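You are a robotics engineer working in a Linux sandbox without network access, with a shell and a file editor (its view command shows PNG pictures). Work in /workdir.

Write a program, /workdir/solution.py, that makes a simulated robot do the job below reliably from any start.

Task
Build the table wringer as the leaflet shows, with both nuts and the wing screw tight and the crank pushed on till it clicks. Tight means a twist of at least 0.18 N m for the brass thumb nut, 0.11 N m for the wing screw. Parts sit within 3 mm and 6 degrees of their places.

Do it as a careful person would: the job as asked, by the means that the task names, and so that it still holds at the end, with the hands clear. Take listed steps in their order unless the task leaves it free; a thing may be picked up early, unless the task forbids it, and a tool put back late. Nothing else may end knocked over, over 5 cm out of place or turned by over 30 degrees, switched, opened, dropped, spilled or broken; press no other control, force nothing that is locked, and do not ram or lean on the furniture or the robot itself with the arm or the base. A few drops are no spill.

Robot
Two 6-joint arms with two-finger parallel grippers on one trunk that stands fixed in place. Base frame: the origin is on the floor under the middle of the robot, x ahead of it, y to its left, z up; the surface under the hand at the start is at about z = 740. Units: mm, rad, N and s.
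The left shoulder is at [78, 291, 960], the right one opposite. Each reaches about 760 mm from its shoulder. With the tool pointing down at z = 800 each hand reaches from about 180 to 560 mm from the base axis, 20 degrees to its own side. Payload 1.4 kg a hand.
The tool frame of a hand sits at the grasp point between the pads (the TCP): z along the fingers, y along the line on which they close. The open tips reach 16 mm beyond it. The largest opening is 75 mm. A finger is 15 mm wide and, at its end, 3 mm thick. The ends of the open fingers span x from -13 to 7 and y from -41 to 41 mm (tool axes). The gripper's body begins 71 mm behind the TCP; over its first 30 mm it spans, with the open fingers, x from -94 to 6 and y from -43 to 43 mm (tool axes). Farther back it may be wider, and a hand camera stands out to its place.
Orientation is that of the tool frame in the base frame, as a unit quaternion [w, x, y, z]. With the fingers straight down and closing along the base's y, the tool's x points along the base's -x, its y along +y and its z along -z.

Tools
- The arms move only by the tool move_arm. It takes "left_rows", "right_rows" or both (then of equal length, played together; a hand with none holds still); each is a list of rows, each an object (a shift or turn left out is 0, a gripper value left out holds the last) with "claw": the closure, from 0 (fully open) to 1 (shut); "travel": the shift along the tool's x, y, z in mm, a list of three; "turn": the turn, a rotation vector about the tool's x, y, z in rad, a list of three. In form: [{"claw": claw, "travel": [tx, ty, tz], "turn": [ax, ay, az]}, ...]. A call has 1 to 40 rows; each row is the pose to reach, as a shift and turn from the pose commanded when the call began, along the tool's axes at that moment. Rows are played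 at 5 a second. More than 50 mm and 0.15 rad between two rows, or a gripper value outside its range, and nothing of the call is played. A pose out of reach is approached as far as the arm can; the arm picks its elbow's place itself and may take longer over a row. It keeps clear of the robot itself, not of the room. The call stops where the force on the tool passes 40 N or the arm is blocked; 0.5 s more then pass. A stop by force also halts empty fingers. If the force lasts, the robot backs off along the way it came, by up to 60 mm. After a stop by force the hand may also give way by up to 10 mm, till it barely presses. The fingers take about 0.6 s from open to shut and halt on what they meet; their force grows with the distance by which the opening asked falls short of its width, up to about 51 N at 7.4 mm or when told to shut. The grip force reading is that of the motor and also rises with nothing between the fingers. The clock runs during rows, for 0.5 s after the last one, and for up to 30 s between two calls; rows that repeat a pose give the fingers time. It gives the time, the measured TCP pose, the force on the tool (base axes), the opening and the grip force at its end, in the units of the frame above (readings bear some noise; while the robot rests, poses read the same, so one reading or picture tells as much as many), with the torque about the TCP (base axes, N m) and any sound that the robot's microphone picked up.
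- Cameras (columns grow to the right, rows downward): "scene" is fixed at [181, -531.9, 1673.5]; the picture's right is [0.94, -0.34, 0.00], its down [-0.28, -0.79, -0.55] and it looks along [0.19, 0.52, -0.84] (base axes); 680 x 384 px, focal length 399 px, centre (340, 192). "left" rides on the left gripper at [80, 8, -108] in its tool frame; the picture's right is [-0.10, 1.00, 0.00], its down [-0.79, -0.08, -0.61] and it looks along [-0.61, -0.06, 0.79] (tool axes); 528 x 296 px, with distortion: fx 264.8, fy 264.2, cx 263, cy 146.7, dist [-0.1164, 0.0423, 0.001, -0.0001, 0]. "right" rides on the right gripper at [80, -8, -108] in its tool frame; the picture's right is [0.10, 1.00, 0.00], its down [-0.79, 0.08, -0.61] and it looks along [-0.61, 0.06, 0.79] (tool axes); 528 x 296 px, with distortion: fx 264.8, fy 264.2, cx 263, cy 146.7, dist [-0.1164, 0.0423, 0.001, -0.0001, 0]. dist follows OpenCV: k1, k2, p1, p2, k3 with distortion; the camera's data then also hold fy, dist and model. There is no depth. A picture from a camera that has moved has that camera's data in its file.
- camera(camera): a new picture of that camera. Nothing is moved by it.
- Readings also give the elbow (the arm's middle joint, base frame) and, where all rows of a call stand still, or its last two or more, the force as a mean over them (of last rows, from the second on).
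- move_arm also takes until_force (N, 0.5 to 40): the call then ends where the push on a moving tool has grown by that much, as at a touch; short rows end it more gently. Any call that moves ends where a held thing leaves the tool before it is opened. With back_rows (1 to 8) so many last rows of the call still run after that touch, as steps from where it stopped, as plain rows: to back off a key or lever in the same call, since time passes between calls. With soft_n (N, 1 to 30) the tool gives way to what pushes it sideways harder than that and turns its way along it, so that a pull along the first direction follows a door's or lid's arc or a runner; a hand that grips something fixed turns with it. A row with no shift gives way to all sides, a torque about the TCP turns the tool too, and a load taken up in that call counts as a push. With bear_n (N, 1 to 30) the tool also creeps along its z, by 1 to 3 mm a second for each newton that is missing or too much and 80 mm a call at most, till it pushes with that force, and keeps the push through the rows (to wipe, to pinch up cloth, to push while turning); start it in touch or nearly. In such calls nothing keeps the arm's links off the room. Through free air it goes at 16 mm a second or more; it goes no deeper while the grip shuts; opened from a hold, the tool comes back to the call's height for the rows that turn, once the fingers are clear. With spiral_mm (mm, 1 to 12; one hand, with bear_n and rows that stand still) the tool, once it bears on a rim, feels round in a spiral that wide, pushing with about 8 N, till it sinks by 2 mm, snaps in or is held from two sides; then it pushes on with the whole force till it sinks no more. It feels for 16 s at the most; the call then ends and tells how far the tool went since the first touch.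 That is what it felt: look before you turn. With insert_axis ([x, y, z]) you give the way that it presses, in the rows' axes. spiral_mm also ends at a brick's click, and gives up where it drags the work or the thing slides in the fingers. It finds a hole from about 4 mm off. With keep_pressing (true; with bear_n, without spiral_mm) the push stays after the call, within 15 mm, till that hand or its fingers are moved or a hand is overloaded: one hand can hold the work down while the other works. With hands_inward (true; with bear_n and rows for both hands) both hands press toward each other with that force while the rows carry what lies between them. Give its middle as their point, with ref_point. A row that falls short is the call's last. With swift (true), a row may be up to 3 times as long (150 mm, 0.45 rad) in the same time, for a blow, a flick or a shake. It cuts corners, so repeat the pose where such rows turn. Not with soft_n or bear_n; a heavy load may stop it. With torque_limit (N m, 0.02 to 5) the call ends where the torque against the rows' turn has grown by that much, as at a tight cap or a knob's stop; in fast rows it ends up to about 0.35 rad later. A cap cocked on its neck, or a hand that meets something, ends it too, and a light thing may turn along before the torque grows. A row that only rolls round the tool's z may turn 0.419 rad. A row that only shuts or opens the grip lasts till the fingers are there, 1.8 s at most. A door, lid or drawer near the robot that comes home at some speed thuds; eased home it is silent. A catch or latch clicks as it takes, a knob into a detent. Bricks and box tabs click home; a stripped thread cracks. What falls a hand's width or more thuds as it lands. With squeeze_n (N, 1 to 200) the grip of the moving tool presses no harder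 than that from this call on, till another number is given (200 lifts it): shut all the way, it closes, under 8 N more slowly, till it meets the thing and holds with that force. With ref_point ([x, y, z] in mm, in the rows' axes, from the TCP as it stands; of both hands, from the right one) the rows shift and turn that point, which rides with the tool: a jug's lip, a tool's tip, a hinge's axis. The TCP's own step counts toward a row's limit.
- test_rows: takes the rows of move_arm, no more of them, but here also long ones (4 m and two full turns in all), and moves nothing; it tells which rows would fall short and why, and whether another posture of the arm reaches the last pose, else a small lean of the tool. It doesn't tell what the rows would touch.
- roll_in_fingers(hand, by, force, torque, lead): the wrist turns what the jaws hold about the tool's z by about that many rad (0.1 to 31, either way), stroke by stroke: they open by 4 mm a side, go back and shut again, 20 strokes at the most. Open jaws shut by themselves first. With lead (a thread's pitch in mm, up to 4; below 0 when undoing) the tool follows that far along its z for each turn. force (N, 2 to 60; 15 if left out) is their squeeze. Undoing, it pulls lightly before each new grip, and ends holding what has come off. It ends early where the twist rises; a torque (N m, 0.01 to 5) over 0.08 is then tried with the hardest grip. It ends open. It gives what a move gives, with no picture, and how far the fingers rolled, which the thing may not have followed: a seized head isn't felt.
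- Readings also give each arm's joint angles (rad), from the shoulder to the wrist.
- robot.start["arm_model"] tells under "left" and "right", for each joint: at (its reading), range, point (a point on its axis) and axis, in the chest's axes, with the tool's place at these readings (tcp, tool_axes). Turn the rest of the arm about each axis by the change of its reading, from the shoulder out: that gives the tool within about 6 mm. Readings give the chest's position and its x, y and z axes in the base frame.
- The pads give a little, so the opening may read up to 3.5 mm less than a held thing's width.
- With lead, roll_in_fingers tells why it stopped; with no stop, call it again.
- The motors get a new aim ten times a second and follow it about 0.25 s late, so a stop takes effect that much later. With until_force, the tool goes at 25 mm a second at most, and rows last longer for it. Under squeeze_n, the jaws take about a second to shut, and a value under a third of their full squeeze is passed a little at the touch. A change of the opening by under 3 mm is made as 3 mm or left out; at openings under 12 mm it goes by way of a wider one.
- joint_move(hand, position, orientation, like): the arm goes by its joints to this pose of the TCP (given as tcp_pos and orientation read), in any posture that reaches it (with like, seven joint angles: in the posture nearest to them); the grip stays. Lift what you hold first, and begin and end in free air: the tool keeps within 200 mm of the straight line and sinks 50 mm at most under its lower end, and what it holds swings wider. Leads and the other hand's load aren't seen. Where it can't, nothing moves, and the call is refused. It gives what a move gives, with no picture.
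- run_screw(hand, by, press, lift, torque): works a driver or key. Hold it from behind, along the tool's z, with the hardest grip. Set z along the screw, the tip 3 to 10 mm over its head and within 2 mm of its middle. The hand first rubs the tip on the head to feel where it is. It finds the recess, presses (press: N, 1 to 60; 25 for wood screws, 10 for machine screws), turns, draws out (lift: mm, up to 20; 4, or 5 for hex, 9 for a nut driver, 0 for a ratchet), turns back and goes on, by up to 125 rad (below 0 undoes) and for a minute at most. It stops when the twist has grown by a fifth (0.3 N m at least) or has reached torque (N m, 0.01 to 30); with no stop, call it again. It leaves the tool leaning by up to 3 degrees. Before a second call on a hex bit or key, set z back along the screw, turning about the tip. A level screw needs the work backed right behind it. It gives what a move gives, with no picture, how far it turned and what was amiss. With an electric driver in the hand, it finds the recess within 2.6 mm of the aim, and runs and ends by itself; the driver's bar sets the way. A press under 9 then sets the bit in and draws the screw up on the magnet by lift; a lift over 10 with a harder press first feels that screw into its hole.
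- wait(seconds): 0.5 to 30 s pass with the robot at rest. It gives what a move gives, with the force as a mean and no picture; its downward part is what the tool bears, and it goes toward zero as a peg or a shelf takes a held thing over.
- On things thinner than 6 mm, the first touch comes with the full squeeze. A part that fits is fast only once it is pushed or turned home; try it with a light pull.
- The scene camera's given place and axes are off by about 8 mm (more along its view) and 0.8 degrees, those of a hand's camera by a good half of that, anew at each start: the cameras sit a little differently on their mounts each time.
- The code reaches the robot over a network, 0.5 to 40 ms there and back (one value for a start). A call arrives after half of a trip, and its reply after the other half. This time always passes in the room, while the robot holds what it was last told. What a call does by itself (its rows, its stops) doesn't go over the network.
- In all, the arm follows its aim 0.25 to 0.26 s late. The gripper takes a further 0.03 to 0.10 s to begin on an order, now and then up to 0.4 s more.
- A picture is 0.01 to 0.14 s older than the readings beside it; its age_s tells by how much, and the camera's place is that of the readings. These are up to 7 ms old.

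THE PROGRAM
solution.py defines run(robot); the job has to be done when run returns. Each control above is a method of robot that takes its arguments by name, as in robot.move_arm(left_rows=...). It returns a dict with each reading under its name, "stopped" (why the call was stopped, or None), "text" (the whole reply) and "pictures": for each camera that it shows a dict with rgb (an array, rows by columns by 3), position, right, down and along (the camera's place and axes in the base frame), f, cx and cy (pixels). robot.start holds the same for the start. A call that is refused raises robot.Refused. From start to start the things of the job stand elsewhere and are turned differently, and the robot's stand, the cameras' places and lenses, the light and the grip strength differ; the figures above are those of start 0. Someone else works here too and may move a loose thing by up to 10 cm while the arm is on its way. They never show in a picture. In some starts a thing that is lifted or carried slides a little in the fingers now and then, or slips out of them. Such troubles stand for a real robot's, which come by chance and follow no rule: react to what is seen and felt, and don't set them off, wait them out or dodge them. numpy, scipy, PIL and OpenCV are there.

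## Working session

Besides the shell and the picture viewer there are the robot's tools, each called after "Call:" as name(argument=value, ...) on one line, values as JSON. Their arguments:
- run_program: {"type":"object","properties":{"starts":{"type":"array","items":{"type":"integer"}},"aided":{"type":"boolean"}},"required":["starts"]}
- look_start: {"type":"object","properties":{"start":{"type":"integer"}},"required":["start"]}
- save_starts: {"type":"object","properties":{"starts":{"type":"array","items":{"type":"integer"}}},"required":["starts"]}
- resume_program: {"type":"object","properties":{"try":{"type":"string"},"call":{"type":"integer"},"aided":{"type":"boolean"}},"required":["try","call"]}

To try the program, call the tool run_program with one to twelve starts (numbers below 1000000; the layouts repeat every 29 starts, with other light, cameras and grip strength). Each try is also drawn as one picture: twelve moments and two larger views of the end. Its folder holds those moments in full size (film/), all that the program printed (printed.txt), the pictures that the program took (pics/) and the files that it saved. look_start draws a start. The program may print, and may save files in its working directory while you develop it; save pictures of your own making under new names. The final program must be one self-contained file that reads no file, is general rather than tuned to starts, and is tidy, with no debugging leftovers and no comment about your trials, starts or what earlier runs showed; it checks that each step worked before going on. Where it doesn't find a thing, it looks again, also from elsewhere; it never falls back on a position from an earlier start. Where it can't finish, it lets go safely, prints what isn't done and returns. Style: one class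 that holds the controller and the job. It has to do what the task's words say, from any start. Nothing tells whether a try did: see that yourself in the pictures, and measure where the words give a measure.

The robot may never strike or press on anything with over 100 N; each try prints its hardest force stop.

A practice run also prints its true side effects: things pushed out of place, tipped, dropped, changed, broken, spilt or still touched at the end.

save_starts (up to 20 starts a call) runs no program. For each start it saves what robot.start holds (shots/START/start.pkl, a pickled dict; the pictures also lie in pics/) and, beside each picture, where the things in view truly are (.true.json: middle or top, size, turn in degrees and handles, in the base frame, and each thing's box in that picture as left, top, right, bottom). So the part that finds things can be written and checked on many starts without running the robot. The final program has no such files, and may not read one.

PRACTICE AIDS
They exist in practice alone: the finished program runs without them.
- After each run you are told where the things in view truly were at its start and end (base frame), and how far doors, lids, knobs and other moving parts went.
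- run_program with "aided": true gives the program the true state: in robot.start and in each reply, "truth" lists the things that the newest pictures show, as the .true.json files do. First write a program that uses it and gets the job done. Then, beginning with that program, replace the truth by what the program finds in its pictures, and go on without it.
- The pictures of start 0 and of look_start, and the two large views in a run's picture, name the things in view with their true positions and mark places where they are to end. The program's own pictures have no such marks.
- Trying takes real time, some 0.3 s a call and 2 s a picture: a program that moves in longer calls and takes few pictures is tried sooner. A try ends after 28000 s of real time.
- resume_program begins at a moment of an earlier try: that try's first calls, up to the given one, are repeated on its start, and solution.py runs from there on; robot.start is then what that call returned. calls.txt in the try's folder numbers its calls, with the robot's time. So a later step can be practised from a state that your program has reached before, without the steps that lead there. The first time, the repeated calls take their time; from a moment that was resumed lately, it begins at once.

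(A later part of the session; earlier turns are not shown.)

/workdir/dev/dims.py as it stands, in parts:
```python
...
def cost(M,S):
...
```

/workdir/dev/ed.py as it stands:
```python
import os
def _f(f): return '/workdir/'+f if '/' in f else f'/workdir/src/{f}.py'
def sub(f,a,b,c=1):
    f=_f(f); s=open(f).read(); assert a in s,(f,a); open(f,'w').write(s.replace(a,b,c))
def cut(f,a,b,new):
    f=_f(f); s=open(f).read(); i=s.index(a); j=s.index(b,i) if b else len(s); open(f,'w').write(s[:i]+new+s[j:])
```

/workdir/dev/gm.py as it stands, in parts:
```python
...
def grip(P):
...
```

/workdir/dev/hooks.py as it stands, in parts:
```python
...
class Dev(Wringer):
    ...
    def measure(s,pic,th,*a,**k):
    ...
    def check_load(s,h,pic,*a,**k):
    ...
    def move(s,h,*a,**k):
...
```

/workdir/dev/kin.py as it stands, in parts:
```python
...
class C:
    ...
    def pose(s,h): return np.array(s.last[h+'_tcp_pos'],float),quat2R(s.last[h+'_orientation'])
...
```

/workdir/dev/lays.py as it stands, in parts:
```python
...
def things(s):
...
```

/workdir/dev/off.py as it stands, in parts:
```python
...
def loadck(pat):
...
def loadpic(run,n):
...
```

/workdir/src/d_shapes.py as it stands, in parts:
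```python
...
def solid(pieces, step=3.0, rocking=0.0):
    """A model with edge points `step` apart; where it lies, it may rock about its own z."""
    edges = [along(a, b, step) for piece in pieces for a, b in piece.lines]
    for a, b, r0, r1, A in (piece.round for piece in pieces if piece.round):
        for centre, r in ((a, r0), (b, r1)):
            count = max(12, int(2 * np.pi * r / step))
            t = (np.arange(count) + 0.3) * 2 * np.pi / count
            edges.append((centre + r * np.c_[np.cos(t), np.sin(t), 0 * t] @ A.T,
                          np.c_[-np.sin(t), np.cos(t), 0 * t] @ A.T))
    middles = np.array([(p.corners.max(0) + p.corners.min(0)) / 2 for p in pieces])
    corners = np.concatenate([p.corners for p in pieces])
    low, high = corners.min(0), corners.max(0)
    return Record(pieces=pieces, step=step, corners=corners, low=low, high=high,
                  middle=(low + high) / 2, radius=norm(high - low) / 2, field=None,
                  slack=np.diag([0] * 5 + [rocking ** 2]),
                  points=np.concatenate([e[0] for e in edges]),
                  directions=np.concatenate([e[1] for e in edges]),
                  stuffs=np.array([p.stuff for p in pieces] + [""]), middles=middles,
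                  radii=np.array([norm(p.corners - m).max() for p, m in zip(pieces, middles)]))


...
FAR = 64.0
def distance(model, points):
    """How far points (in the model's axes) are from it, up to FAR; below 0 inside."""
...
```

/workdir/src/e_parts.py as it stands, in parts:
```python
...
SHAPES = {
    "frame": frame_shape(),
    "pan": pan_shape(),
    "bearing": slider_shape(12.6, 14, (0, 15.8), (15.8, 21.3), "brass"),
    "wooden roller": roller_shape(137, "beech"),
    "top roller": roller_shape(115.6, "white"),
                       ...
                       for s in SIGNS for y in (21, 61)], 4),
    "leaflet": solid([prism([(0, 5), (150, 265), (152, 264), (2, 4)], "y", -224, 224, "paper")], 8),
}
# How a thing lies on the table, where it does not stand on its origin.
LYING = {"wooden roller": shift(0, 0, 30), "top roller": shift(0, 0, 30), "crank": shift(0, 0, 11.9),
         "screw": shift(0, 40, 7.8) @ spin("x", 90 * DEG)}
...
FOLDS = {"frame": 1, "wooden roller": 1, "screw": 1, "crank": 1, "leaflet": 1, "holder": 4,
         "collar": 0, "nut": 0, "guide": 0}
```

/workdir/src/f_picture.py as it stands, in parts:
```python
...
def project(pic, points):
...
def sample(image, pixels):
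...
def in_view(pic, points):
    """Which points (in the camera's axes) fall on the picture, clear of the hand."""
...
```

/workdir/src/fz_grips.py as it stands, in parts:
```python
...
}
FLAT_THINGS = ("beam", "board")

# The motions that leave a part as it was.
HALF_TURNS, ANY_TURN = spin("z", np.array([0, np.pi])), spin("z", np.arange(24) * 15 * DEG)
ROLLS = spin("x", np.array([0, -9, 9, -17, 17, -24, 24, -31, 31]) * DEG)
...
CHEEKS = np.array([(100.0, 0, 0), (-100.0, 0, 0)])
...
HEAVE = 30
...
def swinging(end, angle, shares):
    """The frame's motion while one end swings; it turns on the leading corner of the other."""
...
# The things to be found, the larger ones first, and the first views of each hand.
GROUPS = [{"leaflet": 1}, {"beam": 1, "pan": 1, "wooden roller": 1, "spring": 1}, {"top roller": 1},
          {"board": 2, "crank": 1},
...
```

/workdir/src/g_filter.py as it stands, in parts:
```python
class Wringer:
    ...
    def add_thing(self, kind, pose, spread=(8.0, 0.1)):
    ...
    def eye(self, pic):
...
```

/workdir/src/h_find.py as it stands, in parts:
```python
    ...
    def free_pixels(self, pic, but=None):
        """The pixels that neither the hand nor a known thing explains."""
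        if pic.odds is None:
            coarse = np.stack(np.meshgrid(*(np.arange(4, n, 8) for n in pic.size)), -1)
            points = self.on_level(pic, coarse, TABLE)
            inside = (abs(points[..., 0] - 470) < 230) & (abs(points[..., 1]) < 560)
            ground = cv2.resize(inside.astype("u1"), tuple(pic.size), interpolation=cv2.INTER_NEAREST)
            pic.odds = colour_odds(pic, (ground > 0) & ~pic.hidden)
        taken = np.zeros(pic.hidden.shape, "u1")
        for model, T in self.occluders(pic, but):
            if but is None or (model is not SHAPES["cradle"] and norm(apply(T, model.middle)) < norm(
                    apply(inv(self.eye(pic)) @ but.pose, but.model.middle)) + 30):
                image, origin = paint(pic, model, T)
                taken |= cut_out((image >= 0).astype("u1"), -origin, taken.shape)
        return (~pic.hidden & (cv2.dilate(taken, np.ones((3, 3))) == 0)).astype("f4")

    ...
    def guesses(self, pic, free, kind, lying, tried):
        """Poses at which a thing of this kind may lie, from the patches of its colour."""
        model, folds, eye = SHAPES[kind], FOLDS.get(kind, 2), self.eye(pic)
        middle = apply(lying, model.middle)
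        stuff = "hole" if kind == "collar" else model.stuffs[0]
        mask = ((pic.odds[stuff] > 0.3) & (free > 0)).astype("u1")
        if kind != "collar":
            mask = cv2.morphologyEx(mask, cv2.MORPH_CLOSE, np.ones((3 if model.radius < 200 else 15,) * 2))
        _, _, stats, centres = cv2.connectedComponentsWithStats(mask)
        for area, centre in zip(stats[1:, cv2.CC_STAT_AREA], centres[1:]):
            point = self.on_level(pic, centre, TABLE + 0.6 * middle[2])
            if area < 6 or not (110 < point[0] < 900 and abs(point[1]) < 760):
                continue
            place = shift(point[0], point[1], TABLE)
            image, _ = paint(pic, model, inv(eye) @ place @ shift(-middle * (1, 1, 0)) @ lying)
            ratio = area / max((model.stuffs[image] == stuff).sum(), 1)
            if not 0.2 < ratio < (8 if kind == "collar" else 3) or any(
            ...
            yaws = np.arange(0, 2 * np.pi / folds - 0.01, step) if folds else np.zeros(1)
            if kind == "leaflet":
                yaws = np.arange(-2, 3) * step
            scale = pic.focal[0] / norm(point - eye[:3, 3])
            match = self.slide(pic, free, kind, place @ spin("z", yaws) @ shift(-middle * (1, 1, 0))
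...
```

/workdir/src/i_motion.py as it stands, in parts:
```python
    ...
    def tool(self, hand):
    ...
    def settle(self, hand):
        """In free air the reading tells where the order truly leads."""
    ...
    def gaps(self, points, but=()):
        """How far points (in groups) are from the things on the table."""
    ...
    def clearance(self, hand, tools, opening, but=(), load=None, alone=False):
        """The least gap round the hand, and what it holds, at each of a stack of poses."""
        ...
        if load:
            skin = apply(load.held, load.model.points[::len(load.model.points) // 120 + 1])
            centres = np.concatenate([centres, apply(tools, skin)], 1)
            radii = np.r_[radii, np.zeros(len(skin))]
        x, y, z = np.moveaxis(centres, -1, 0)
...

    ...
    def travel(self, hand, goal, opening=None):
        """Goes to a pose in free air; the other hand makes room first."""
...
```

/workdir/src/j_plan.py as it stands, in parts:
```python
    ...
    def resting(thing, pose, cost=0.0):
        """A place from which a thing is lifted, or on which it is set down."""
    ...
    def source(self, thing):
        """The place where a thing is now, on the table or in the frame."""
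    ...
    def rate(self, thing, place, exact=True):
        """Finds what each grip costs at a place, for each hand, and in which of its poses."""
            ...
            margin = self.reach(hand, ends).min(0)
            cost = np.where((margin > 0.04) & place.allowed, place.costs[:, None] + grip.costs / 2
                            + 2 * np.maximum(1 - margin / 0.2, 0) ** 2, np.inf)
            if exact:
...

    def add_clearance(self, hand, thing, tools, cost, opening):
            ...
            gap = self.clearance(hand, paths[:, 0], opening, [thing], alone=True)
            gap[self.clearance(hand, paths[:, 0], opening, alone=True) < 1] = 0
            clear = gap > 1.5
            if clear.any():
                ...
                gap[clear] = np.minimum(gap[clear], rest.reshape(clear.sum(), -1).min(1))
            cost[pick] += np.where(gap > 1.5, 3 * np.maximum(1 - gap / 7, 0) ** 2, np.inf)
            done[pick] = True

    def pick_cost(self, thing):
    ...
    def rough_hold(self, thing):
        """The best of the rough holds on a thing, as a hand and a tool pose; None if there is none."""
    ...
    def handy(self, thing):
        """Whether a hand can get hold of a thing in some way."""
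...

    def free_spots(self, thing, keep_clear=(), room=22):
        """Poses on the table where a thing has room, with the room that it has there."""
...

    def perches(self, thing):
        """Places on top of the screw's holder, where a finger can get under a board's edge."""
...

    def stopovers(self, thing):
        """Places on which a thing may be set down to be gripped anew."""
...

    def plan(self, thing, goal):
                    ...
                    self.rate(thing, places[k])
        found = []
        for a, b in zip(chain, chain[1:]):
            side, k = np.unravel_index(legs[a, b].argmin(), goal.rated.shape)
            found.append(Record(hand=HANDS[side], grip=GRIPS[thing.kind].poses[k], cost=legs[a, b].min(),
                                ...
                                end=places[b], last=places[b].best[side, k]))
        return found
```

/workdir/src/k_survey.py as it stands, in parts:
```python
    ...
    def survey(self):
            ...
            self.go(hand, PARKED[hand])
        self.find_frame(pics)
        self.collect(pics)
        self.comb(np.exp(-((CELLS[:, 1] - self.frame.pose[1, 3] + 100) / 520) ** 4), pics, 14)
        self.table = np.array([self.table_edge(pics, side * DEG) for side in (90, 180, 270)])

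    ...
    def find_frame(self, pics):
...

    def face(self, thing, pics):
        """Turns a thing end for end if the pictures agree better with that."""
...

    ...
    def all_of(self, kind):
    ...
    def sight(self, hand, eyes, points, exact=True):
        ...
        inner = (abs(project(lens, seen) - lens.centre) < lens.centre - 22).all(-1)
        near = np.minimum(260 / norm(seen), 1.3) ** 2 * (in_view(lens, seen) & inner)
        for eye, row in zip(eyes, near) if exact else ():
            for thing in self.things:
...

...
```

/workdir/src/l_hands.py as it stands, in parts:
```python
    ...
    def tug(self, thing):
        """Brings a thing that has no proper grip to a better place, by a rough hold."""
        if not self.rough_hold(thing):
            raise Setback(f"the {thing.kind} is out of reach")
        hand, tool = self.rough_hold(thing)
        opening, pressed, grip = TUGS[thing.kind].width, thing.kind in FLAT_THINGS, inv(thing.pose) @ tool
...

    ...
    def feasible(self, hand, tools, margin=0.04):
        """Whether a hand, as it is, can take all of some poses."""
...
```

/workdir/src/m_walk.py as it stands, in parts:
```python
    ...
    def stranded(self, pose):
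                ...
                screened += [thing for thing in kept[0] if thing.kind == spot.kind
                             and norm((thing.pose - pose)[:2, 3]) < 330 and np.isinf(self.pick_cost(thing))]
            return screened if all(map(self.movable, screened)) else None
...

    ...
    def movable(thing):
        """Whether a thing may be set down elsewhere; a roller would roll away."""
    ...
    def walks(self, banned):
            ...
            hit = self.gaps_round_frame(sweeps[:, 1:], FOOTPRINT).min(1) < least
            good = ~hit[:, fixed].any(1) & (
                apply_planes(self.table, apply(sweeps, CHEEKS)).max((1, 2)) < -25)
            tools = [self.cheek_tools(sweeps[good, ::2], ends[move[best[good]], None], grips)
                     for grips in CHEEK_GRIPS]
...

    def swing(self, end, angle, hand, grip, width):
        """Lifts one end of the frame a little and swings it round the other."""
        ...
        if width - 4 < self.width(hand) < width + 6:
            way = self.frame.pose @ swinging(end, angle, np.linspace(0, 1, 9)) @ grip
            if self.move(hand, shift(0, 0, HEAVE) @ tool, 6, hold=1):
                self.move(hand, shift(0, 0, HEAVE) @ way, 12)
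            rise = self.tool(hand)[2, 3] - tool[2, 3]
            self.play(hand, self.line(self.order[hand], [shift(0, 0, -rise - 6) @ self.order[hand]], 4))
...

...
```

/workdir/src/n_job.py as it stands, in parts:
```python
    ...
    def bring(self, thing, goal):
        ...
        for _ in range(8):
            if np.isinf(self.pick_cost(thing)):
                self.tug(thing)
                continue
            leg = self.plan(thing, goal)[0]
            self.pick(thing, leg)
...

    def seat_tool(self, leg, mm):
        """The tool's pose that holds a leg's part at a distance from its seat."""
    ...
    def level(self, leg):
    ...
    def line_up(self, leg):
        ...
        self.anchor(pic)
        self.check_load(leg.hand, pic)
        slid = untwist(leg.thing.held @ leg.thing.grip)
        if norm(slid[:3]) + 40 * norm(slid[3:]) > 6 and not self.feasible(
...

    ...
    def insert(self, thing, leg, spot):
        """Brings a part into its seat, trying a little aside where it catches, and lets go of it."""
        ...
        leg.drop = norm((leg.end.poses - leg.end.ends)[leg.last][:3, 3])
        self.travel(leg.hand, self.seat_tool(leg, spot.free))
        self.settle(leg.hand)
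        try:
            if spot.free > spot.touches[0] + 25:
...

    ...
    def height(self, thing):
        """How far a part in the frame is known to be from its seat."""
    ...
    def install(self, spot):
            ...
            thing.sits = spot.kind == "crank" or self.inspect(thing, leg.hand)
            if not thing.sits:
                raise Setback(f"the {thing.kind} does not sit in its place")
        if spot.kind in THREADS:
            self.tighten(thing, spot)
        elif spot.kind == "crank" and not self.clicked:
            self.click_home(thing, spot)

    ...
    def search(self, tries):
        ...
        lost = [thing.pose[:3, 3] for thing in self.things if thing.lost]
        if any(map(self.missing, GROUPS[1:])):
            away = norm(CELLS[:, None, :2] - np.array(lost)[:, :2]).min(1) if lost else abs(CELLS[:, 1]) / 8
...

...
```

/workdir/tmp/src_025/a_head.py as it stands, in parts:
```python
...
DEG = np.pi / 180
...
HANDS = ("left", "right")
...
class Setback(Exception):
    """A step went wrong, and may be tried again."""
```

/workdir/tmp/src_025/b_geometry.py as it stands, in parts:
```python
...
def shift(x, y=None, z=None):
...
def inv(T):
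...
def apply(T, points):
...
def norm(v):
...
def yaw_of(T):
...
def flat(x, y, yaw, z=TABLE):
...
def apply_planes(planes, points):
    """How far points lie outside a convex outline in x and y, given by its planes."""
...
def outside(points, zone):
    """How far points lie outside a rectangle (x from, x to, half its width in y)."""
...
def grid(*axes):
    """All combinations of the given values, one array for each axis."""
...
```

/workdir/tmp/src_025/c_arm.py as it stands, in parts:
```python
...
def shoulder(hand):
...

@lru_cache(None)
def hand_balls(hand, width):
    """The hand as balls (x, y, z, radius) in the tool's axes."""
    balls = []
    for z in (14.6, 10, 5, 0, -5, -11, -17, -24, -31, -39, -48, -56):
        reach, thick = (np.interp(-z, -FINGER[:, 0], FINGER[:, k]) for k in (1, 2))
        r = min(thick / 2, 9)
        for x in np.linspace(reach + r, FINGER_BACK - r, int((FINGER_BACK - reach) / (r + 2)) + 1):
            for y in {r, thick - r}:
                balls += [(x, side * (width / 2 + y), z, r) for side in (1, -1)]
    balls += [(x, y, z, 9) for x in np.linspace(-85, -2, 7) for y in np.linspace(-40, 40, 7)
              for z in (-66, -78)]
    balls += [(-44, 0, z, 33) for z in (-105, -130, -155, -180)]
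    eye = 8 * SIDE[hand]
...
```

```bash
cd /workdir; cat runs/02[5-9]_*/log.txt runs/03*/log.txt | grep "meas.* frame" | awk '{n=$9; s=$7; b=(n<12?0:n<25?1:n<50?2:n<100?3:4); c[b" "int(s*5)]++} END{for(b=0;b<5;b++){printf "n-bin %d:",b; for(k=0;k<=5;k++) printf " %d",c[b" "k]; print ""}}'; cat runs/02[5-9]_*/log.txt runs/03*/log.txt | grep "meas.* frame" | awk '$9>=25 && $7<0.45' | cut -c1-100 | head -20;  cat runs/02[5-9]_*/log.txt runs/03[0-4]*/log.txt runs/035_start7[012]/log.txt | grep "  load" | awk '{for(i=1;i<=NF;i++) if($i=="share") s=$(i+1); if(s<0.6) print}' | cut -c1-80 | head -40; cat tmp/map0.txt tmp/map180.txt
```

```text
n-bin 0: 5 0 0 0 0 0
n-bin 1: 2 1 2 0 3 1
n-bin 2: 0 0 0 1 11 1
n-bin 3: 0 1 10 21 26 0
n-bin 4: 0 7 16 76 200 0
818 1466s   meas 818 frame share 0.29 n 282 sur 0 BAD [0.5 0.3 0.8] [ 0.1 -0.  -0. ]
997 1783s   meas 997 frame share 0.44 n 123 sur 0 BAD [ 0.1 -0.4  0.1] [-0. -0. -0.]
1077 1887s   meas 1077 frame share 0.23 n 180 sur 0 BAD [-0.4  0.1 -0. ] [0.  0.1 0. ]
1081 1891s   meas 1081 frame share 0.26 n 152 sur 0 BAD [ 0.1  0.3 -0.2] [0. 0. 0.]
1084 1894s   meas 1084 frame share 0.24 n 152 sur 1 BAD [ 0.5  0.5 -0.4] [0. 0. 0.]
165 312s   meas 165 frame share 0.31 n 75 sur 2 BAD [0.7 0.2 0.8] [ 0.1 -0.  -0.3]
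208 378s   meas 208 frame share 0.43 n 97 sur 2 BAD [-0.1 -1.3  0.4] [-0.  -0.1 -0. ]
180 321s   meas 180 frame share 0.40 n 83 sur 1 BAD [ 0.2 -1.   0.5] [-0.1 -0.  -0.1]
193 342s   meas 193 frame share 0.31 n 127 sur 1 BAD [ 0.7 -0.7  0.4] [-0.1 -0.   0.2]
449 689s   meas 449 frame share 0.43 n 150 sur 1 BAD [-0.5 -0.4  0.1] [-0.1  0.  -0.2]
553 853s   meas 553 frame share 0.33 n 137 sur 2 BAD [ 1.  -1.3  0.7] [-0.2 -0.1  0.1]
582 898s   meas 582 frame share 0.42 n 141 sur 4 BAD [ 1.1 -0.8  1.3] [-0.2 -0.   0. ]
673 1026s   meas 673 frame share 0.36 n 117 sur 1 BAD [ 0.5 -0.7  0.5] [-0.1 -0.   0. ]
166 325s   load 166 pan share 0.34 n 356 w 2.4 [1.  0.1 1.2] [ 0.5 -0.3 -0.1]
822 1481s   load 822 screw share 0.53 n 100 w 48.9 [ 0.9 -0.1 -0.1] [ 0.1 -3.7  
111 227s   load 111 pan share 0.07 n 376 w 2.4 [ 0.4 -0.1  0.5] [-0.2 -0.1  0. ]
117 233s   load 117 pan share 0.14 n 379 w 2.4 [ 0.4 -0.1  0.5] [-0.2 -0.1  0. ]
150 298s   load 150 pan share 0.15 n 369 w 2.2 [-0.1  0.1  0.7] [ 0.1 -0.1  0.3]
505 884s   load 505 collar share 0.47 n 62 w 18.2 [-1.4  0.  -0.1] [0.  0.8 0. ]
346 610s   load 346 top roller share 0.58 n 66 w 43.7 [ 0.  0. -0.] [0. 0. 0.]
1077 1887s   load 1077 crank share 0.57 n 121 w 8.1 [-1.4  0.   1.1] [ 0.3 -0.1 
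1081 1891s   load 1081 crank share 0.39 n 125 w 9.0 [-1.4  0.   1.1] [ 0.3 -0.1 
1084 1894s   load 1084 crank share 0.33 n 127 w 9.7 [-1.4  0.   1.1] [ 0.3 -0.1 
225 395s   load 225 pan share 0.11 n 138 w 8.1 [ 0.2 -0.1  0.1] [ 0.1  0.1 -0. ]
671 1074s   load 671 collar share 0.41 n 55 w 18.9 [ 0.  0. -0.] [0. 0. 0.]
380 25 9.9e 2.2e 2.2e 2.2e 2.2e 2.2e 2.2e 2.2d 2.1d
380 35 2.0d 2.2e 2.2e 2.2e 2.2e 2.2e 2.2e 2.2e 2.2d
380 45 2.1d 2.1d 2.2e 2.2e 2.2e 2.4e 2.8e 2.2e 2.2e
380 55 2.1d 2.1d 2.2e 2.2e 2.2e 2.7e 9.9e 2.5d 2.6d
380 205 9.9e 2.2e 2.2e 9.6C 9.6C 9.6C 9.6C 9.6C 9.6C
380 215 2.2e 2.2e 2.2e 2.2e 2.2e 9.6C 9.6C 9.6C 9.6C
380 225 2.1d 2.2e 2.2e 2.2e 2.2e 2.3e 2.5e 2.2e 2.2e
380 235 2.1d 2.1d 2.2e 2.2e 2.2e 2.4e 9.9e 2.4d 3.1d
```

```bash
cd /workdir; export OMP_NUM_THREADS=1; PYTHONPATH=dev python3 - <<'E'
from ed import *
# leaflet
sub('fz_grips','GROUPS = [{"leaflet": 1}, {"beam": 1,','GROUPS = [{"beam": 1,')
sub('k_survey','GROUPS[1:]','GROUPS',9); sub('n_job','GROUPS[1:]','GROUPS',9)
sub('h_find','np.ones((3 if model.radius < 200 else 15,) * 2))','np.ones((3, 3)))')
sub('h_find','''            if kind == "leaflet":
                yaws = np.arange(-2, 3) * step
''','')
sub('k_survey','''        self.find_frame(pics)
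''','''        self.find_frame(pics)
        self.find_leaflet(pics)
''')
sub('k_survey','''    def face(self, thing, pics):''','''    def find_leaflet(self, pics):
        """The leaflet leans behind the things, facing the robot; its white face gives it away."""
        x, y, yaw = grid(np.arange(540, 900, 10), np.arange(-450, 560, 14), np.array([-3, 0, 3]) * DEG)
        up, across = grid(np.r_[-0.12, -0.05, 0.03:1:0.13, 1.08], np.r_[-265, -240, -210:211:42, 240, 265])
        signs = np.where((abs(up - 0.5) < 0.5) & (abs(across) < 224), 1, -1)
        poses, votes = flat(x, y, yaw), 0
        for pic in pics:
            white = self.free_pixels(pic) * ((pic.odds["paper"] > 0.3) - np.float32(0.25))
            seen = apply(inv(self.eye(pic)) @ poses, np.c_[150 * up, across, 5 + 260 * up])
            votes += (sample(white, project(pic, seen)) * in_view(pic, seen)) @ signs
        leaflet = self.add_thing("leaflet", poses[votes.argmax()], (8, 0.03))
        for pic in pics:
            self.measure(pic, leaflet, least=0.6)

    def face(self, thing, pics):''')
# views from above
sub('k_survey','''        near = np.minimum(260 / norm(seen), 1.3) ** 2 * (in_view(lens, seen) & inner)
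''','''        steep = np.clip((eyes[:, 2:3, 3] - points[:, 2]) / norm(seen) / 0.7, 0.2, 1)
        near = (np.minimum(260 / norm(seen), 1.3) * steep) ** 2 * (in_view(lens, seen) & inner)
''')
# skin
sub('d_shapes','''    low, high = corners.min(0), corners.max(0)
''','''    low, high = corners.min(0), corners.max(0)
    points = np.concatenate([e[0] for e in edges])
    skin = np.concatenate([points] + [points * (1, share, 1) for share in (0, 0.25, 0.5, 0.75)
                                      if len(points) > 600])
    skin = skin[np.unique((skin / min(norm(high - low) / 12, 10)).round(), True, axis=0)[1]]
''')
E
cd dev; cat > t1.py <<'E'
from off import *
for k,m in SHAPES.items(): print(k,len(m.points),len(np.unique((m.points/min(m.radius/6,9)).round(),axis=0)),end='; ')
for run in sorted(glob.glob('/workdir/runs/023*')+glob.glob('/workdir/runs/035*')):
    run=run[14:]
    try: s=loadck(run+'/ck*survey')
    except IndexError: print(run,'no ck'); continue
    P=[loadpic(run,int(f[-8:-4]))[0] for f in sorted(glob.glob(f'/workdir/runs/{run}/ov/*.pkl'))[:16]]
    old=s.all_of('leaflet'); s.things=[s.frame]; t=time.time(); s.find_leaflet(P); l=s.things[-1]
    print(run,l.pose[:2,3].round(),round(yaw_of(l.pose)/DEG,1),old and (old[0].pose[:2,3].round(),round(yaw_of(old[0].pose)/DEG,1)),'%.1fs'%(time.time()-t),np.sqrt(np.diag(s.cov)[-3:]))
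E
python3 t1.py 2>&1 | cut -c1-600
```

```text
frame 1810 637; pan 1408 208; bearing 524 160; wooden roller 140 48; top roller 140 48; block 556 172; spring 536 79; beam 510 147; collar 114 64; nut 144 72; screw 328 64; board 344 104; guide 120 52; crank 461 72; holder 282 90; cradle 956 408; leaflet 372 233; 023_start58 [690.  52.] -0.3 (array([689.,  26.]), np.float64(-0.3)) 12.0s [1.68 1.83 0.  ]
023_start59 no ck
023_start60 [673.  79.] -0.6 (array([673.,  79.]), np.float64(-0.6)) 10.7s [1.64 1.73 0.  ]
023_start61 [681.  79.] -1.6 (array([680.,  79.]), np.float64(-1.7)) 12.6s [1.75 1.81 0.  ]
023_start62 [747. -20.] 1.9 (array([747., -47.]), np.float64(2.1)) 11.3s [1.97 1.81 0.01]
023_start63 [658. 150.] 3.9 (array([658., 150.]), np.float64(3.9)) 12.1s [1.68 1.72 0.  ]
023_start64 [651. 111.] -0.1 (array([649.,  98.]), np.float64(-0.3)) 11.8s [1.76 1.84 0.  ]
023_start65 [616. 146.] -0.8 (array([616., 143.]), np.float64(-0.7)) 8.4s [1.73 1.75 0.  ]
023_start66 [702. 333.] -0.4 (array([702., 333.]), np.float64(-0.4)) 5.9s [1.85 1.89 0.01]
023_start67 no ck
023_start68 [632. 173.] -2.6 (array([632., 172.]), np.float64(-2.6)) 11.6s [1.62 1.74 0.  ]
023_start69 [690. -62.] -3.1 (array([690., -62.]), np.float64(-3.2)) 11.1s [1.7  1.88 0.01]
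035_start70 [788. -57.] 0.2 [] 11.1s [1.74 1.79 0.  ]
035_start71 [742. 172.] 2.3 (array([742., 145.]), np.float64(2.3)) 10.5s [1.68 1.92 0.01]
035_start72 [705. -13.] 2.8 (array([707., -39.]), np.float64(2.7)) 5.7s [1.7  1.68 0.  ]
035_start73 [683. 180.] 0.4 (array([683., 180.]), np.float64(0.4)) 6.0s [1.63 1.71 0.  ]
```

```bash
cd /workdir; export OMP_NUM_THREADS=1; python3 - <<'E'
import json,glob
for f in sorted(glob.glob('shots/*/pics/*scene*.true.json'))[:40]:
    d=json.load(open(f)); d=d if isinstance(d,list) else d.get('things',d)
    for t in d:
        if 'leaf' in str(t.get('name')): print(f[6:9],{k:v for k,v in t.items() if k!='box'})
E
cat tmp/map0.txt tmp/map180.txt
```

```text
0/p {'name': 'leaf spring', 'centre': [354.0, 53.0, 750.0], 'size': [236.0, 12.0, 21.0], 'yaw': -90.0, 'tilt': 0, 'foot_top_z': [740.0, 761.0]}
1/p {'name': 'leaf spring', 'centre': [303.0, -53.0, 750.0], 'size': [236.0, 12.0, 21.0], 'yaw': -91.0, 'tilt': 0, 'foot_top_z': [740.0, 761.0]}
10/ {'name': 'leaf spring', 'centre': [331.0, 48.0, 750.0], 'size': [236.0, 12.0, 21.0], 'yaw': -90.0, 'tilt': 0, 'foot_top_z': [740.0, 761.0]}
11/ {'name': 'leaf spring', 'centre': [370.0, 16.0, 750.0], 'size': [236.0, 12.0, 21.0], 'yaw': -89.0, 'tilt': 0, 'foot_top_z': [740.0, 761.0]}
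12/ {'name': 'leaf spring', 'centre': [464.0, -76.0, 750.0], 'size': [236.0, 12.0, 21.0], 'yaw': -88.0, 'tilt': 0, 'foot_top_z': [740.0, 761.0]}
13/ {'name': 'leaf spring', 'centre': [381.0, 97.0, 750.0], 'size': [236.0, 12.0, 21.0], 'yaw': -91.0, 'tilt': 0, 'foot_top_z': [740.0, 761.0]}
14/ {'name': 'leaf spring', 'centre': [343.0, -48.0, 750.0], 'size': [236.0, 12.0, 21.0], 'yaw': 93.0, 'tilt': 0, 'foot_top_z': [740.0, 761.0]}
15/ {'name': 'leaf spring', 'centre': [354.0, 174.0, 750.0], 'size': [236.0, 12.0, 21.0], 'yaw': -90.0, 'tilt': 0, 'foot_top_z': [740.0, 761.0]}
16/ {'name': 'leaf spring', 'centre': [374.0, 178.0, 750.0], 'size': [236.0, 12.0, 21.0], 'yaw': -90.0, 'tilt': 0, 'foot_top_z': [740.0, 761.0]}
17/ {'name': 'leaf spring', 'centre': [397.0, 187.0, 750.0], 'size': [236.0, 12.0, 21.0], 'yaw': -91.0, 'tilt': 0, 'foot_top_z': [740.0, 761.0]}
18/ {'name': 'leaf spring', 'centre': [305.0, 50.0, 750.0], 'size': [236.0, 12.0, 21.0], 'yaw': -90.0, 'tilt': 0, 'foot_top_z': [740.0, 761.0]}
19/ {'name': 'leaf spring', 'centre': [278.0, 120.0, 750.0], 'size': [236.0, 12.0, 21.0], 'yaw': -96.0, 'tilt': 0, 'foot_top_z': [740.0, 761.0]}
2/p {'name': 'leaf spring', 'centre': [353.0, 53.0, 750.0], 'size': [236.0, 12.0, 21.0], 'yaw': -89.0, 'tilt': 0, 'foot_top_z': [740.0, 761.0]}
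20/ {'name': 'leaf spring', 'centre': [425.0, 1.0, 750.0], 'size': [236.0, 12.0, 21.0], 'yaw': -96.0, 'tilt': 0, 'foot_top_z': [740.0, 761.0]}
21/ {'name': 'leaf spring', 'centre': [294.0, 130.0, 750.0], 'size': [236.0, 12.0, 21.0], 'yaw': -90.0, 'tilt': 0, 'foot_top_z': [740.0, 761.0]}
22/ {'name': 'leaf spring', 'centre': [393.0, -23.0, 750.0], 'size': [236.0, 12.0, 21.0], 'yaw': -89.0, 'tilt': 0, 'foot_top_z': [740.0, 761.0]}
23/ {'name': 'leaf spring', 'centre': [329.0, 290.0, 750.0], 'size': [236.0, 12.0, 21.0], 'yaw': -87.0, 'tilt': 0, 'foot_top_z': [740.0, 761.0]}
24/ {'name': 'leaf spring', 'centre': [374.0, 156.0, 750.0], 'size': [236.0, 12.0, 21.0], 'yaw': -86.0, 'tilt': 0, 'foot_top_z': [740.0, 761.0]}
25/ {'name': 'leaf spring', 'centre': [322.0, 115.0, 750.0], 'size': [236.0, 12.0, 21.0], 'yaw': 95.0, 'tilt': 0, 'foot_top_z': [740.0, 761.0]}
26/ {'name': 'leaf spring', 'centre': [379.0, 203.0, 750.0], 'size': [236.0, 12.0, 21.0], 'yaw': 91.0, 'tilt': 0, 'foot_top_z': [740.0, 761.0]}
27/ {'name': 'leaf spring', 'centre': [311.0, -24.0, 750.0], 'size': [236.0, 12.0, 21.0], 'yaw': -88.0, 'tilt': 0, 'foot_top_z': [740.0, 761.0]}
28/ {'name': 'leaf spring', 'centre': [382.0, 78.0, 750.0], 'size': [236.0, 12.0, 21.0], 'yaw': 72.0, 'tilt': 0, 'foot_top_z': [740.0, 761.0]}
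3/p {'name': 'leaf spring', 'centre': [336.0, 19.0, 750.0], 'size': [236.0, 12.0, 21.0], 'yaw': -93.0, 'tilt': 0, 'foot_top_z': [740.0, 761.0]}
4/p {'name': 'leaf spring', 'centre': [404.0, -37.0, 750.0], 'size': [236.0, 12.0, 21.0], 'yaw': 92.0, 'tilt': 0, 'foot_top_z': [740.0, 761.0]}
5/p {'name': 'leaf spring', 'centre': [385.0, 80.0, 750.0], 'size': [236.0, 12.0, 21.0], 'yaw': -81.0, 'tilt': 0, 'foot_top_z': [740.0, 761.0]}
6/p {'name': 'leaf spring', 'centre': [297.0, 109.0, 750.0], 'size': [236.0, 12.0, 21.0], 'yaw': -95.0, 'tilt': 0, 'foot_top_z': [740.0, 761.0]}
7/p {'name': 'leaf spring', 'centre': [276.0, 2.0, 750.0], 'size': [236.0, 12.0, 21.0], 'yaw': -89.0, 'tilt': 0, 'foot_top_z': [740.0, 761.0]}
8/p {'name': 'leaf spring', 'centre': [349.0, 204.0, 750.0], 'size': [236.0, 12.0, 21.0], 'yaw': -92.0, 'tilt': 0, 'foot_top_z': [740.0, 761.0]}
9/p {'name': 'leaf spring', 'centre': [346.0, 314.0, 750.0], 'size': [236.0, 12.0, 21.0], 'yaw': -88.0, 'tilt': 0, 'foot_top_z': [740.0, 761.0]}
380 25 9.9e 2.2e 2.2e 2.2e 2.2e 2.2e 2.2e 2.2d 2.1d
380 35 2.0d 2.2e 2.2e 2.2e 2.2e 2.2e 2.2e 2.2e 2.2d
380 45 2.1d 2.1d 2.2e 2.2e 2.2e 2.4e 2.8e 2.2e 2.2e
380 55 2.1d 2.1d 2.2e 2.2e 2.2e 2.7e 9.9e 2.5d 2.6d
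380 65 2.2e 2.2d 2.2d 2.2e 2.6C 2.9C 2.9C 2.8e 3.6d
410 25 9.9e 2.6e 2.2e 9.5n 2.2e 2.2e 2.2e 2.2d 2.7C
410 35 8.0w 2.2e 2.2e 9.5n 2.2e 2.2e 2.2e 2.2e 2.2d
410 45 2.1d 2.2e 2.2e 2.2e 2.5e 9.9e 9.9e 2.5e 2.5d
410 55 2.2d 2.2d 2.2e 2.2e 2.2e 2.6e 9.9e 3.0e 2.8d
380 205 9.9e 2.2e 2.2e 9.6C 9.6C 9.6C 9.6C 9.6C 9.6C
380 215 2.2e 2.2e 2.2e 2.2e 2.2e 9.6C 9.6C 9.6C 9.6C
380 225 2.1d 2.2e 2.2e 2.2e 2.2e 2.3e 2.5e 2.2e 2.2e
380 235 2.1d 2.1d 2.2e 2.2e 2.2e 2.4e 9.9e 2.4d 3.1d
380 245 2.2e 2.1d 2.1d 2.2e 2.2e 2.2e 2.6d 9.9d 9.9d
410 205 9.9e 2.6e 2.2e 9.5n 9.6C 9.6C 9.6C 9.6C 9.6C
410 215 8.0w 2.2e 2.2e 9.5n 2.2e 2.2e 2.2e 2.2e 2.2e
410 225 2.1d 2.2e 2.2e 2.2e 2.5e 9.9e 9.9e 2.5e 2.4d
410 235 2.1d 2.2e 2.2e 2.2e 2.2e 2.3e 9.9e 9.9d 9.9d
```

```bash
cd /workdir; export OMP_NUM_THREADS=1; PYTHONPATH=dev python3 - <<'E'
from ed import *
cut('d_shapes','    points = np.concatenate([e[0] for e in edges])\n    skin','    return Record(pieces=pieces','')
sub('k_survey','''x, y, yaw = grid(np.arange(540, 900, 10), np.arange(-450, 560, 14), np.array([-3, 0, 3]) * DEG)''','''x, y = grid(np.arange(540, 900, 10), np.arange(-450, 560, 14))''')
sub('k_survey','poses, votes = flat(x, y, yaw), 0','poses, votes = flat(x, y, 0), 0')
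sub('k_survey','poses[votes.argmax()], (8, 0.03))','poses[votes.argmax()], (10, 0.05))')
E
sed -n 100,126p src/d_shapes.py; cd dev; cat > t1.py <<'E'
from off import *
for run in ('023_start58','023_start62','035_start71','023_start60'):
    s=loadck(run+'/ck*survey')
    P=[loadpic(run,int(f[-8:-4]))[0] for f in sorted(glob.glob(f'/workdir/runs/{run}/ov/*.pkl'))[:16]]
    l=s.all_of('leaflet')[0]; ys=np.arange(-280,281,2.)
    pts=apply(l.pose,np.stack(np.broadcast_arrays(150*np.linspace(.1,.9,9)[:,None],ys,5+260*np.linspace(.1,.9,9)[:,None]),-1).reshape(-1,3)).reshape(9,-1,3)
    a=b=0
    for p in P:
        f=s.free_pixels(p,l); seen=apply(inv(s.eye(p)),pts); v=in_view(p,seen)*sample(f,project(p,seen)); a=a+(v*sample((p.odds['paper']>.3).astype('f4'),project(p,seen))).sum(0); b=b+v.sum(0)
    w=a/np.maximum(b,1)>.5; print(run,ys[w][[0,-1]])
E
python3 t1.py
```

```text
FAR = 64.0


def distance(model, points):
    """How far points (in the model's axes) are from it, up to FAR; below 0 inside."""
    cell = 2.5 if model.radius < 200 else 8.0
    origin = model.low - FAR
    if model.field is None:
        size = np.ceil((model.high + FAR - origin) / cell).astype(int) + 1
        model.field = np.full(size, FAR, "f4")
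        for piece in model.pieces:
            first = ((piece.corners.min(0) - FAR - origin) / cell).astype(int)
            last = ((piece.corners.max(0) + FAR - origin) / cell).astype(int) + 1
            window = tuple(slice(a, b) for a, b in zip(first, last))
            cells = [(o + cell * i).astype("f4") for o, i in zip(origin, np.ogrid[window])]
            gaps = [sum(n * c for n, c in zip(plane, cells) if abs(n) > 1e-9) - plane[3]
                    for plane in piece.planes]
            side, end = gaps[0], np.maximum(gaps[-1], gaps[-2])
            for gap in gaps[1:-2]:
                side = np.maximum(side, gap)
            gap = np.where((side > 0) & (end > 0), np.hypot(side, end), np.maximum(side, end))
            model.field[window] = np.minimum(model.field[window], gap)
    return map_coordinates(model.field, ((points - origin) / cell).T, order=1, cval=FAR)


023_start58 [-196.  222.]
023_start62 [-196.  224.]
035_start71 [-196.  224.]
023_start60 [-210.  222.]
```

```bash
cd /workdir; export OMP_NUM_THREADS=1; PYTHONPATH=dev python3 - <<'E'
from ed import *
sub('e_parts','"y", -224, 224, "paper"','"y", -211, 211, "paper"')
sub('k_survey','np.r_[-265, -240, -210:211:42, 240, 265]','np.r_[-250, -224, -200:201:40, 224, 250]')
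sub('k_survey','(abs(across) < 224)','(abs(across) < 211)')
sub('e_parts','''# How a thing lies on the table''','''

@lru_cache(None)
def skin(kind):
    """Points spread evenly over a thing."""
    model = SHAPES[kind]
    step = min(model.radius / 3, 9)
    points = np.stack(grid(*(np.linspace(a, b, int((b - a) / step) + 2)
                             for a, b in zip(model.low, model.high))), 1)
    return points[abs(distance(model, points) + step / 6) < step / 2]


# How a thing lies on the table''')
sub('i_motion','''            skin = apply(load.held, load.model.points[::len(load.model.points) // 120 + 1])
            centres = np.concatenate([centres, apply(tools, skin)], 1)
            radii = np.r_[radii, np.zeros(len(skin))]''','''            centres = np.concatenate([centres, apply(tools @ load.held, skin(load.kind))], 1)
            radii = np.r_[radii, np.zeros(len(skin(load.kind)))]''')
# planning: last-resort grips
sub('j_plan','''            cost = np.where((margin > 0.04) & place.allowed, place.costs[:, None] + grip.costs / 2
                            + 2 * np.maximum(1 - margin / 0.2, 0) ** 2, np.inf)''','''            cost = np.where((margin > 0.01) & place.allowed, place.costs[:, None] + grip.costs / 2
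                            + 2 * np.maximum(1 - margin / 0.2, 0) ** 2 + POOR * (margin < 0.04), np.inf)''')
sub('j_plan','''            gap[self.clearance(hand, paths[:, 0], opening, alone=True) < 1] = 0
            clear = gap > 1.5''','''            gap[self.clearance(hand, paths[:, 0], opening, alone=True) < 1] = -FAR
            clear = gap > -0.5''')
sub('j_plan','''            cost[pick] += np.where(gap > 1.5, 3 * np.maximum(1 - gap / 7, 0) ** 2, np.inf)''',
'''            cost[pick] += np.where(gap > -0.5, 3 * np.maximum(1 - gap / 7, 0) ** 2 + POOR * (gap < 1.5), np.inf)''')
sub('fz_grips','''FLAT_THINGS = ("beam", "board")
''','''FLAT_THINGS = ("beam", "board")
# What a grip costs that is only a last resort.
POOR = 10
''')
sub('n_job','''            if np.isinf(self.pick_cost(thing)):
                self.tug(thing)
                continue
''','''            if not self.handy(thing):
                thing.lost = not thing.seat
                raise Setback(f"the {thing.kind} is out of reach")
            if not thing.seat and self.pick_cost(thing) > POOR and self.rough_hold(thing):
                self.tug(thing)
                continue
''')
sub('l_hands','''        if not self.rough_hold(thing):
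            raise Setback(f"the {thing.kind} is out of reach")
''','')
sub('m_walk','np.isinf(self.pick_cost(thing))]','self.pick_cost(thing) > POOR]')
E
grep -n "skin" src/*.py; grep -n "isinf\|isfinite" src/*.py; cat tmp/map0.txt tmp/map180.txt | grep -v -e ^380 
```

```text
src/e_parts.py:102:def skin(kind):
src/i_motion.py:120:            centres = np.concatenate([centres, apply(tools @ load.held, skin(load.kind))], 1)
src/i_motion.py:121:            radii = np.r_[radii, np.zeros(len(skin(load.kind)))]
src/j_plan.py:110:        skin = apply(thing.pose, thing.model.points[::len(thing.model.points) // 60 + 1])
src/j_plan.py:111:        room = self.gaps(apply(steps, skin).reshape(-1, len(skin), 3), [thing]).min(1).reshape(-1, 7)
src/j_plan.py:112:        now = self.gaps(skin[None], [thing]).min()
src/j_plan.py:114:        good &= apply_planes(self.table, apply(steps[:, -1], skin)).max(1) < -10
src/j_plan.py:135:        skin = apply(poses, thing.model.points[::len(thing.model.points) // 40 + 1])
src/j_plan.py:136:        skin[..., 2] = TABLE + 8
src/j_plan.py:137:        gap = np.minimum(self.gaps(skin, [thing]), 10 - apply_planes(self.table, skin)).min(1)
src/j_plan.py:140:                gap = np.minimum(gap, outside(apply(inv(frame), skin), zone).min(1) - 5)
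src/f_picture.py:73:    own = np.isfinite(hit)
src/j_plan.py:66:            todo = ~done[best] & np.isfinite(cost[best])
src/j_plan.py:91:            order = np.argsort(costs)[:np.isfinite(costs).sum()]
src/j_plan.py:103:        return np.isfinite(self.pick_cost(thing)) or self.rough_hold(thing) is not None
src/j_plan.py:165:        if not np.isfinite(goal.rated).any():
src/n_job.py:301:        if thing is None or not (thing.sits or np.isinf(self.pick_cost(thing))):
410 25 9.9e 2.6e 2.2e 9.5n 2.2e 2.2e 2.2e 2.2d 2.7C
410 35 8.0w 2.2e 2.2e 9.5n 2.2e 2.2e 2.2e 2.2e 2.2d
410 45 2.1d 2.2e 2.2e 2.2e 2.5e 9.9e 9.9e 2.5e 2.5d
410 55 2.2d 2.2d 2.2e 2.2e 2.2e 2.6e 9.9e 3.0e 2.8d
410 65 2.2e 2.2d 2.2e 2.2e 2.2d 2.6d 2.6d 9.9e 9.9d
440 25 9.9e 9.9e 9.5n 9.5n 9.5n 2.2e 2.2e 9.6C 9.6C
440 35 9.9e 2.6e 9.5n 9.5n 9.5n 9.9g 3.2e 2.6e 2.2e
410 205 9.9e 2.6e 2.2e 9.5n 9.6C 9.6C 9.6C 9.6C 9.6C
410 215 8.0w 2.2e 2.2e 9.5n 2.2e 2.2e 2.2e 2.2e 2.2e
410 225 2.1d 2.2e 2.2e 2.2e 2.5e 9.9e 9.9e 2.5e 2.4d
410 235 2.1d 2.2e 2.2e 2.2e 2.2e 2.3e 9.9e 9.9d 9.9d
410 245 2.2e 2.2e 2.2e 2.2e 2.2e 2.7d 9.9d 9.9e 9.9d
440 205 9.9e 9.9e 9.5n 9.5n 9.5n 9.6C 2.2e 9.6C 2.1d
```

```bash
cd /workdir; export OMP_NUM_THREADS=1; PYTHONPATH=dev python3 - <<'E'
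from ed import *
cut('e_parts','\n\n@lru_cache(None)\ndef skin','# How a thing lies on the table','')
s=open('src/e_parts.py').read().rstrip('\n')+'''


@lru_cache(None)
def skin(kind, step=9):
    """Points spread evenly over a thing."""
    model = SHAPES[kind]
    step = min(model.radius / 3, step)
    points = np.stack(grid(*(np.linspace(a, b, int((b - a) / step) + 2)
                             for a, b in zip(model.low, model.high))), 1)
    return points[abs(distance(model, points) + step / 6) < step / 2]


'''
open('src/e_parts.py','w').write(s)
sub('j_plan','''        skin = apply(thing.pose, thing.model.points[::len(thing.model.points) // 60 + 1])
        room = self.gaps(apply(steps, skin).reshape(-1, len(skin), 3), [thing]).min(1).reshape(-1, 7)
        now = self.gaps(skin[None], [thing]).min()''','''        points = apply(thing.pose, skin(thing.kind, 16))
        room = self.gaps(apply(steps, points).reshape(-1, len(points), 3), [thing]).min(1).reshape(-1, 7)
        now = self.gaps(points[None], [thing]).min()''')
sub('j_plan','apply(steps[:, -1], skin))','apply(steps[:, -1], points))')
cut('j_plan','    def free_spots','    def perches','''    def free_spots(self, thing, keep_clear=(), room=22, spacing=30):
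        """Poses on the table where a thing has room, with the room that it has there."""
        folds = FOLDS.get(thing.kind, 2)
        turns = np.arange(0, 2 * np.pi / folds - 0.01, spacing * DEG) if folds else [0]
        x, y, yaw = grid(np.arange(190, 640, spacing), np.arange(-600, 601, spacing), turns)
        lying = LYING.get(thing.kind, np.eye(4))
        poses = flat(x, y, yaw) @ shift(-apply(lying, thing.model.middle) * (1, 1, 0)) @ lying
        points = apply(lying, skin(thing.kind, 20)) * (1, 1, 0) + (0, 0, 8)
        points = apply(poses @ inv(lying), np.unique(points.round(), axis=0))
        gap = np.minimum(self.gaps(points, [thing]), 10 - apply_planes(self.table, points)).min(1)
        for frames, zone in keep_clear:
            for frame in frames:
                gap = np.minimum(gap, outside(apply(inv(frame), points), zone).min(1) - 5)
        return poses[gap > room], gap[gap > room]

''')
cut('j_plan','    def stopovers','        found = []\n        for a, b in zip(chain','''    def stopovers(self, thing, room=22, spacing=30):
        """Places on which a thing may be set down to be gripped anew."""
        poses, gap = self.free_spots(thing, (), room, spacing)
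        xy = apply(poses, thing.model.middle)[:, :2]
        spans = np.array([norm(xy - shoulder(hand)[:2]) for hand in HANDS])
        places, taken = [], np.zeros(len(poses), bool)
        for wish in (spans.max(0), abs(spans[0] - 330), spans.max(0), abs(spans[1] - 330)) * 3:
            if not taken.all():
                k = np.argmin(np.where(taken, np.inf, wish - 2 * np.minimum(gap, 45)))
                here = (norm(xy - xy[k]) < 1) & ~taken
                places += [self.resting(thing, pose, 0.5 + max(22 - size, 0) / 4)
                           for pose, size in zip(poses[here], gap[here])]
                taken |= norm(xy - xy[k]) < 50
        return places + (self.perches(thing) if thing.kind == "board" else [])

    def chain(self, thing, places):
        """The cheapest way from the first of some places to the second: its cost and its legs."""
        while True:
            rated = np.array([place.rated.ravel() + place.cost for place in places])
            legs = rated[:, None] + rated + 2
            costs, before = dijkstra(legs.min(-1), indices=0, return_predecessors=True)
            if before[1] < 0:
                return np.inf, []
            chain = [1]
            while chain[0]:
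                chain.insert(0, before[chain[0]])
            if all(places[k].exact for k in chain):
                break
            for k in chain:
                if not places[k].exact:
                    self.rate(thing, places[k])
''')
sub('j_plan','legs[a, b].argmin(), goal.rated.shape)','legs[a, b].argmin(), places[a].rated.shape)')
sub('j_plan','''        return found
''','''        return costs[1], found

    def plan(self, thing, goal):
        """The legs (hand, grip, from, to) that bring a thing to a place at the least cost."""
        places = [self.rate(thing, self.source(thing)), self.rate(thing, goal)]
        if not np.isfinite(goal.rated).any():
            raise Setback(f"the place of the {thing.kind} is out of reach")
        cost, legs = self.chain(thing, places)
        for enough, room, spacing in ((6, 22, 30), (2 * POOR, 9, 15)) if self.movable(thing) else ():
            if cost > enough:
                places += [self.rate(thing, place, False) for place in self.stopovers(thing, room, spacing)]
                cost, legs = self.chain(thing, places)
        if not legs:
            raise Setback(f"no grips lead the {thing.kind} to its place")
        return legs
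''')
# swing
sub('m_walk','''            way = self.frame.pose @ swinging(end, angle, np.linspace(0, 1, 9)) @ grip
            if self.move(hand, shift(0, 0, HEAVE) @ tool, 6, hold=1):
                self.move(hand, shift(0, 0, HEAVE) @ way, 12)
''','''            self.heave(hand, self.frame.pose @ swinging(end, angle, np.linspace(0, 1, 9)), end, grip)
''')
sub('m_walk','''    def swing(self, end''','''    def heave(self, hand, poses, end, grip):
        """Carries one end of the frame along a way, making up for what the arm gives under it."""
        tools = shift(0, 0, HEAVE) @ poses @ grip

        def lag(k):
            miss = (tools[k] - self.tool(hand))[:3, 3]
            tipping = 0.6 * (HEAVE - miss[2]) * end * poses[k, :3, 0]
            return (miss - tipping) * (1, 1, 0)

        if self.move(hand, tools[0], 6, hold=1):
            lead = lag(0)
            if self.move(hand, shift(lead) @ tools, 12):
                self.move(hand, shift(lead + np.clip(lag(-1), -12, 12)) @ tools[-1], 6)

    def swing(self, end''')
sub('m_walk','''            good = ~hit[:, fixed].any(1) & (
                apply_planes(self.table, apply(sweeps, CHEEKS)).max((1, 2)) < -25)
''','''            brink = apply_planes(self.table, apply(sweeps, CHEEKS))
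            good = ~hit[:, fixed].any(1) & (brink < np.maximum(brink[:, :1] + 3, -25)).all((1, 2))
''')
# insertion
sub('n_job','''        self.check_load(leg.hand, pic)
        slid''','''        fit = self.check_load(leg.hand, pic)
        if fit.share < 0.4 and fit.count > 40 and self.level(leg) > leg.spot.touches[0]:
            raise Setback(f"the {leg.thing.kind} can't be made out in the fingers")
        slid''')
sub('n_job','''        self.travel(leg.hand, self.seat_tool(leg, spot.free))
        self.settle(leg.hand)
''','''        hovers = np.array([self.seat_tool(leg, spot.free + more) for more in (24, 12, 0)])
        self.travel(leg.hand, next((T for T in hovers if self.feasible(leg.hand, T[None], 0.06)), hovers[-1]))
        self.settle(leg.hand)
''')
sub('n_job','''            if not thing.sits:
                raise Setback(f"the {thing.kind} does not sit in its place")
''','''            if not thing.sits:
                raise Setback(f"the {thing.kind} does not sit in its place")
            if not spot.rest and spot.kind != "crank":
                thing.pose = shift(0, 0, -self.height(thing)) @ thing.pose
''')
E
cat tmp/map0.txt tmp/map180.txt | grep -v -e ^380 -e ^410
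```

```text
440 25 9.9e 9.9e 9.5n 9.5n 9.5n 2.2e 2.2e 9.6C 9.6C
440 35 9.9e 2.6e 9.5n 9.5n 9.5n 9.9g 3.2e 2.6e 2.2e
440 45 8.0w 2.2e 9.5n 9.5n 9.9g 9.9e 9.9e 9.9e 2.7d
440 55 2.2d 2.2e 9.5n 9.5n 9.9g 9.9g 9.9e 9.9e 9.9d
440 205 9.9e 9.9e 9.5n 9.5n 9.5n 9.6C 2.2e 9.6C 2.1d
440 215 9.9e 2.6e 9.5n 9.5n 9.5n 2.2e 2.6e 2.6e 2.2e
440 225 8.0w 2.2e 9.5n 9.5n 2.6e 9.9e 9.9e 9.9e 9.9d
```

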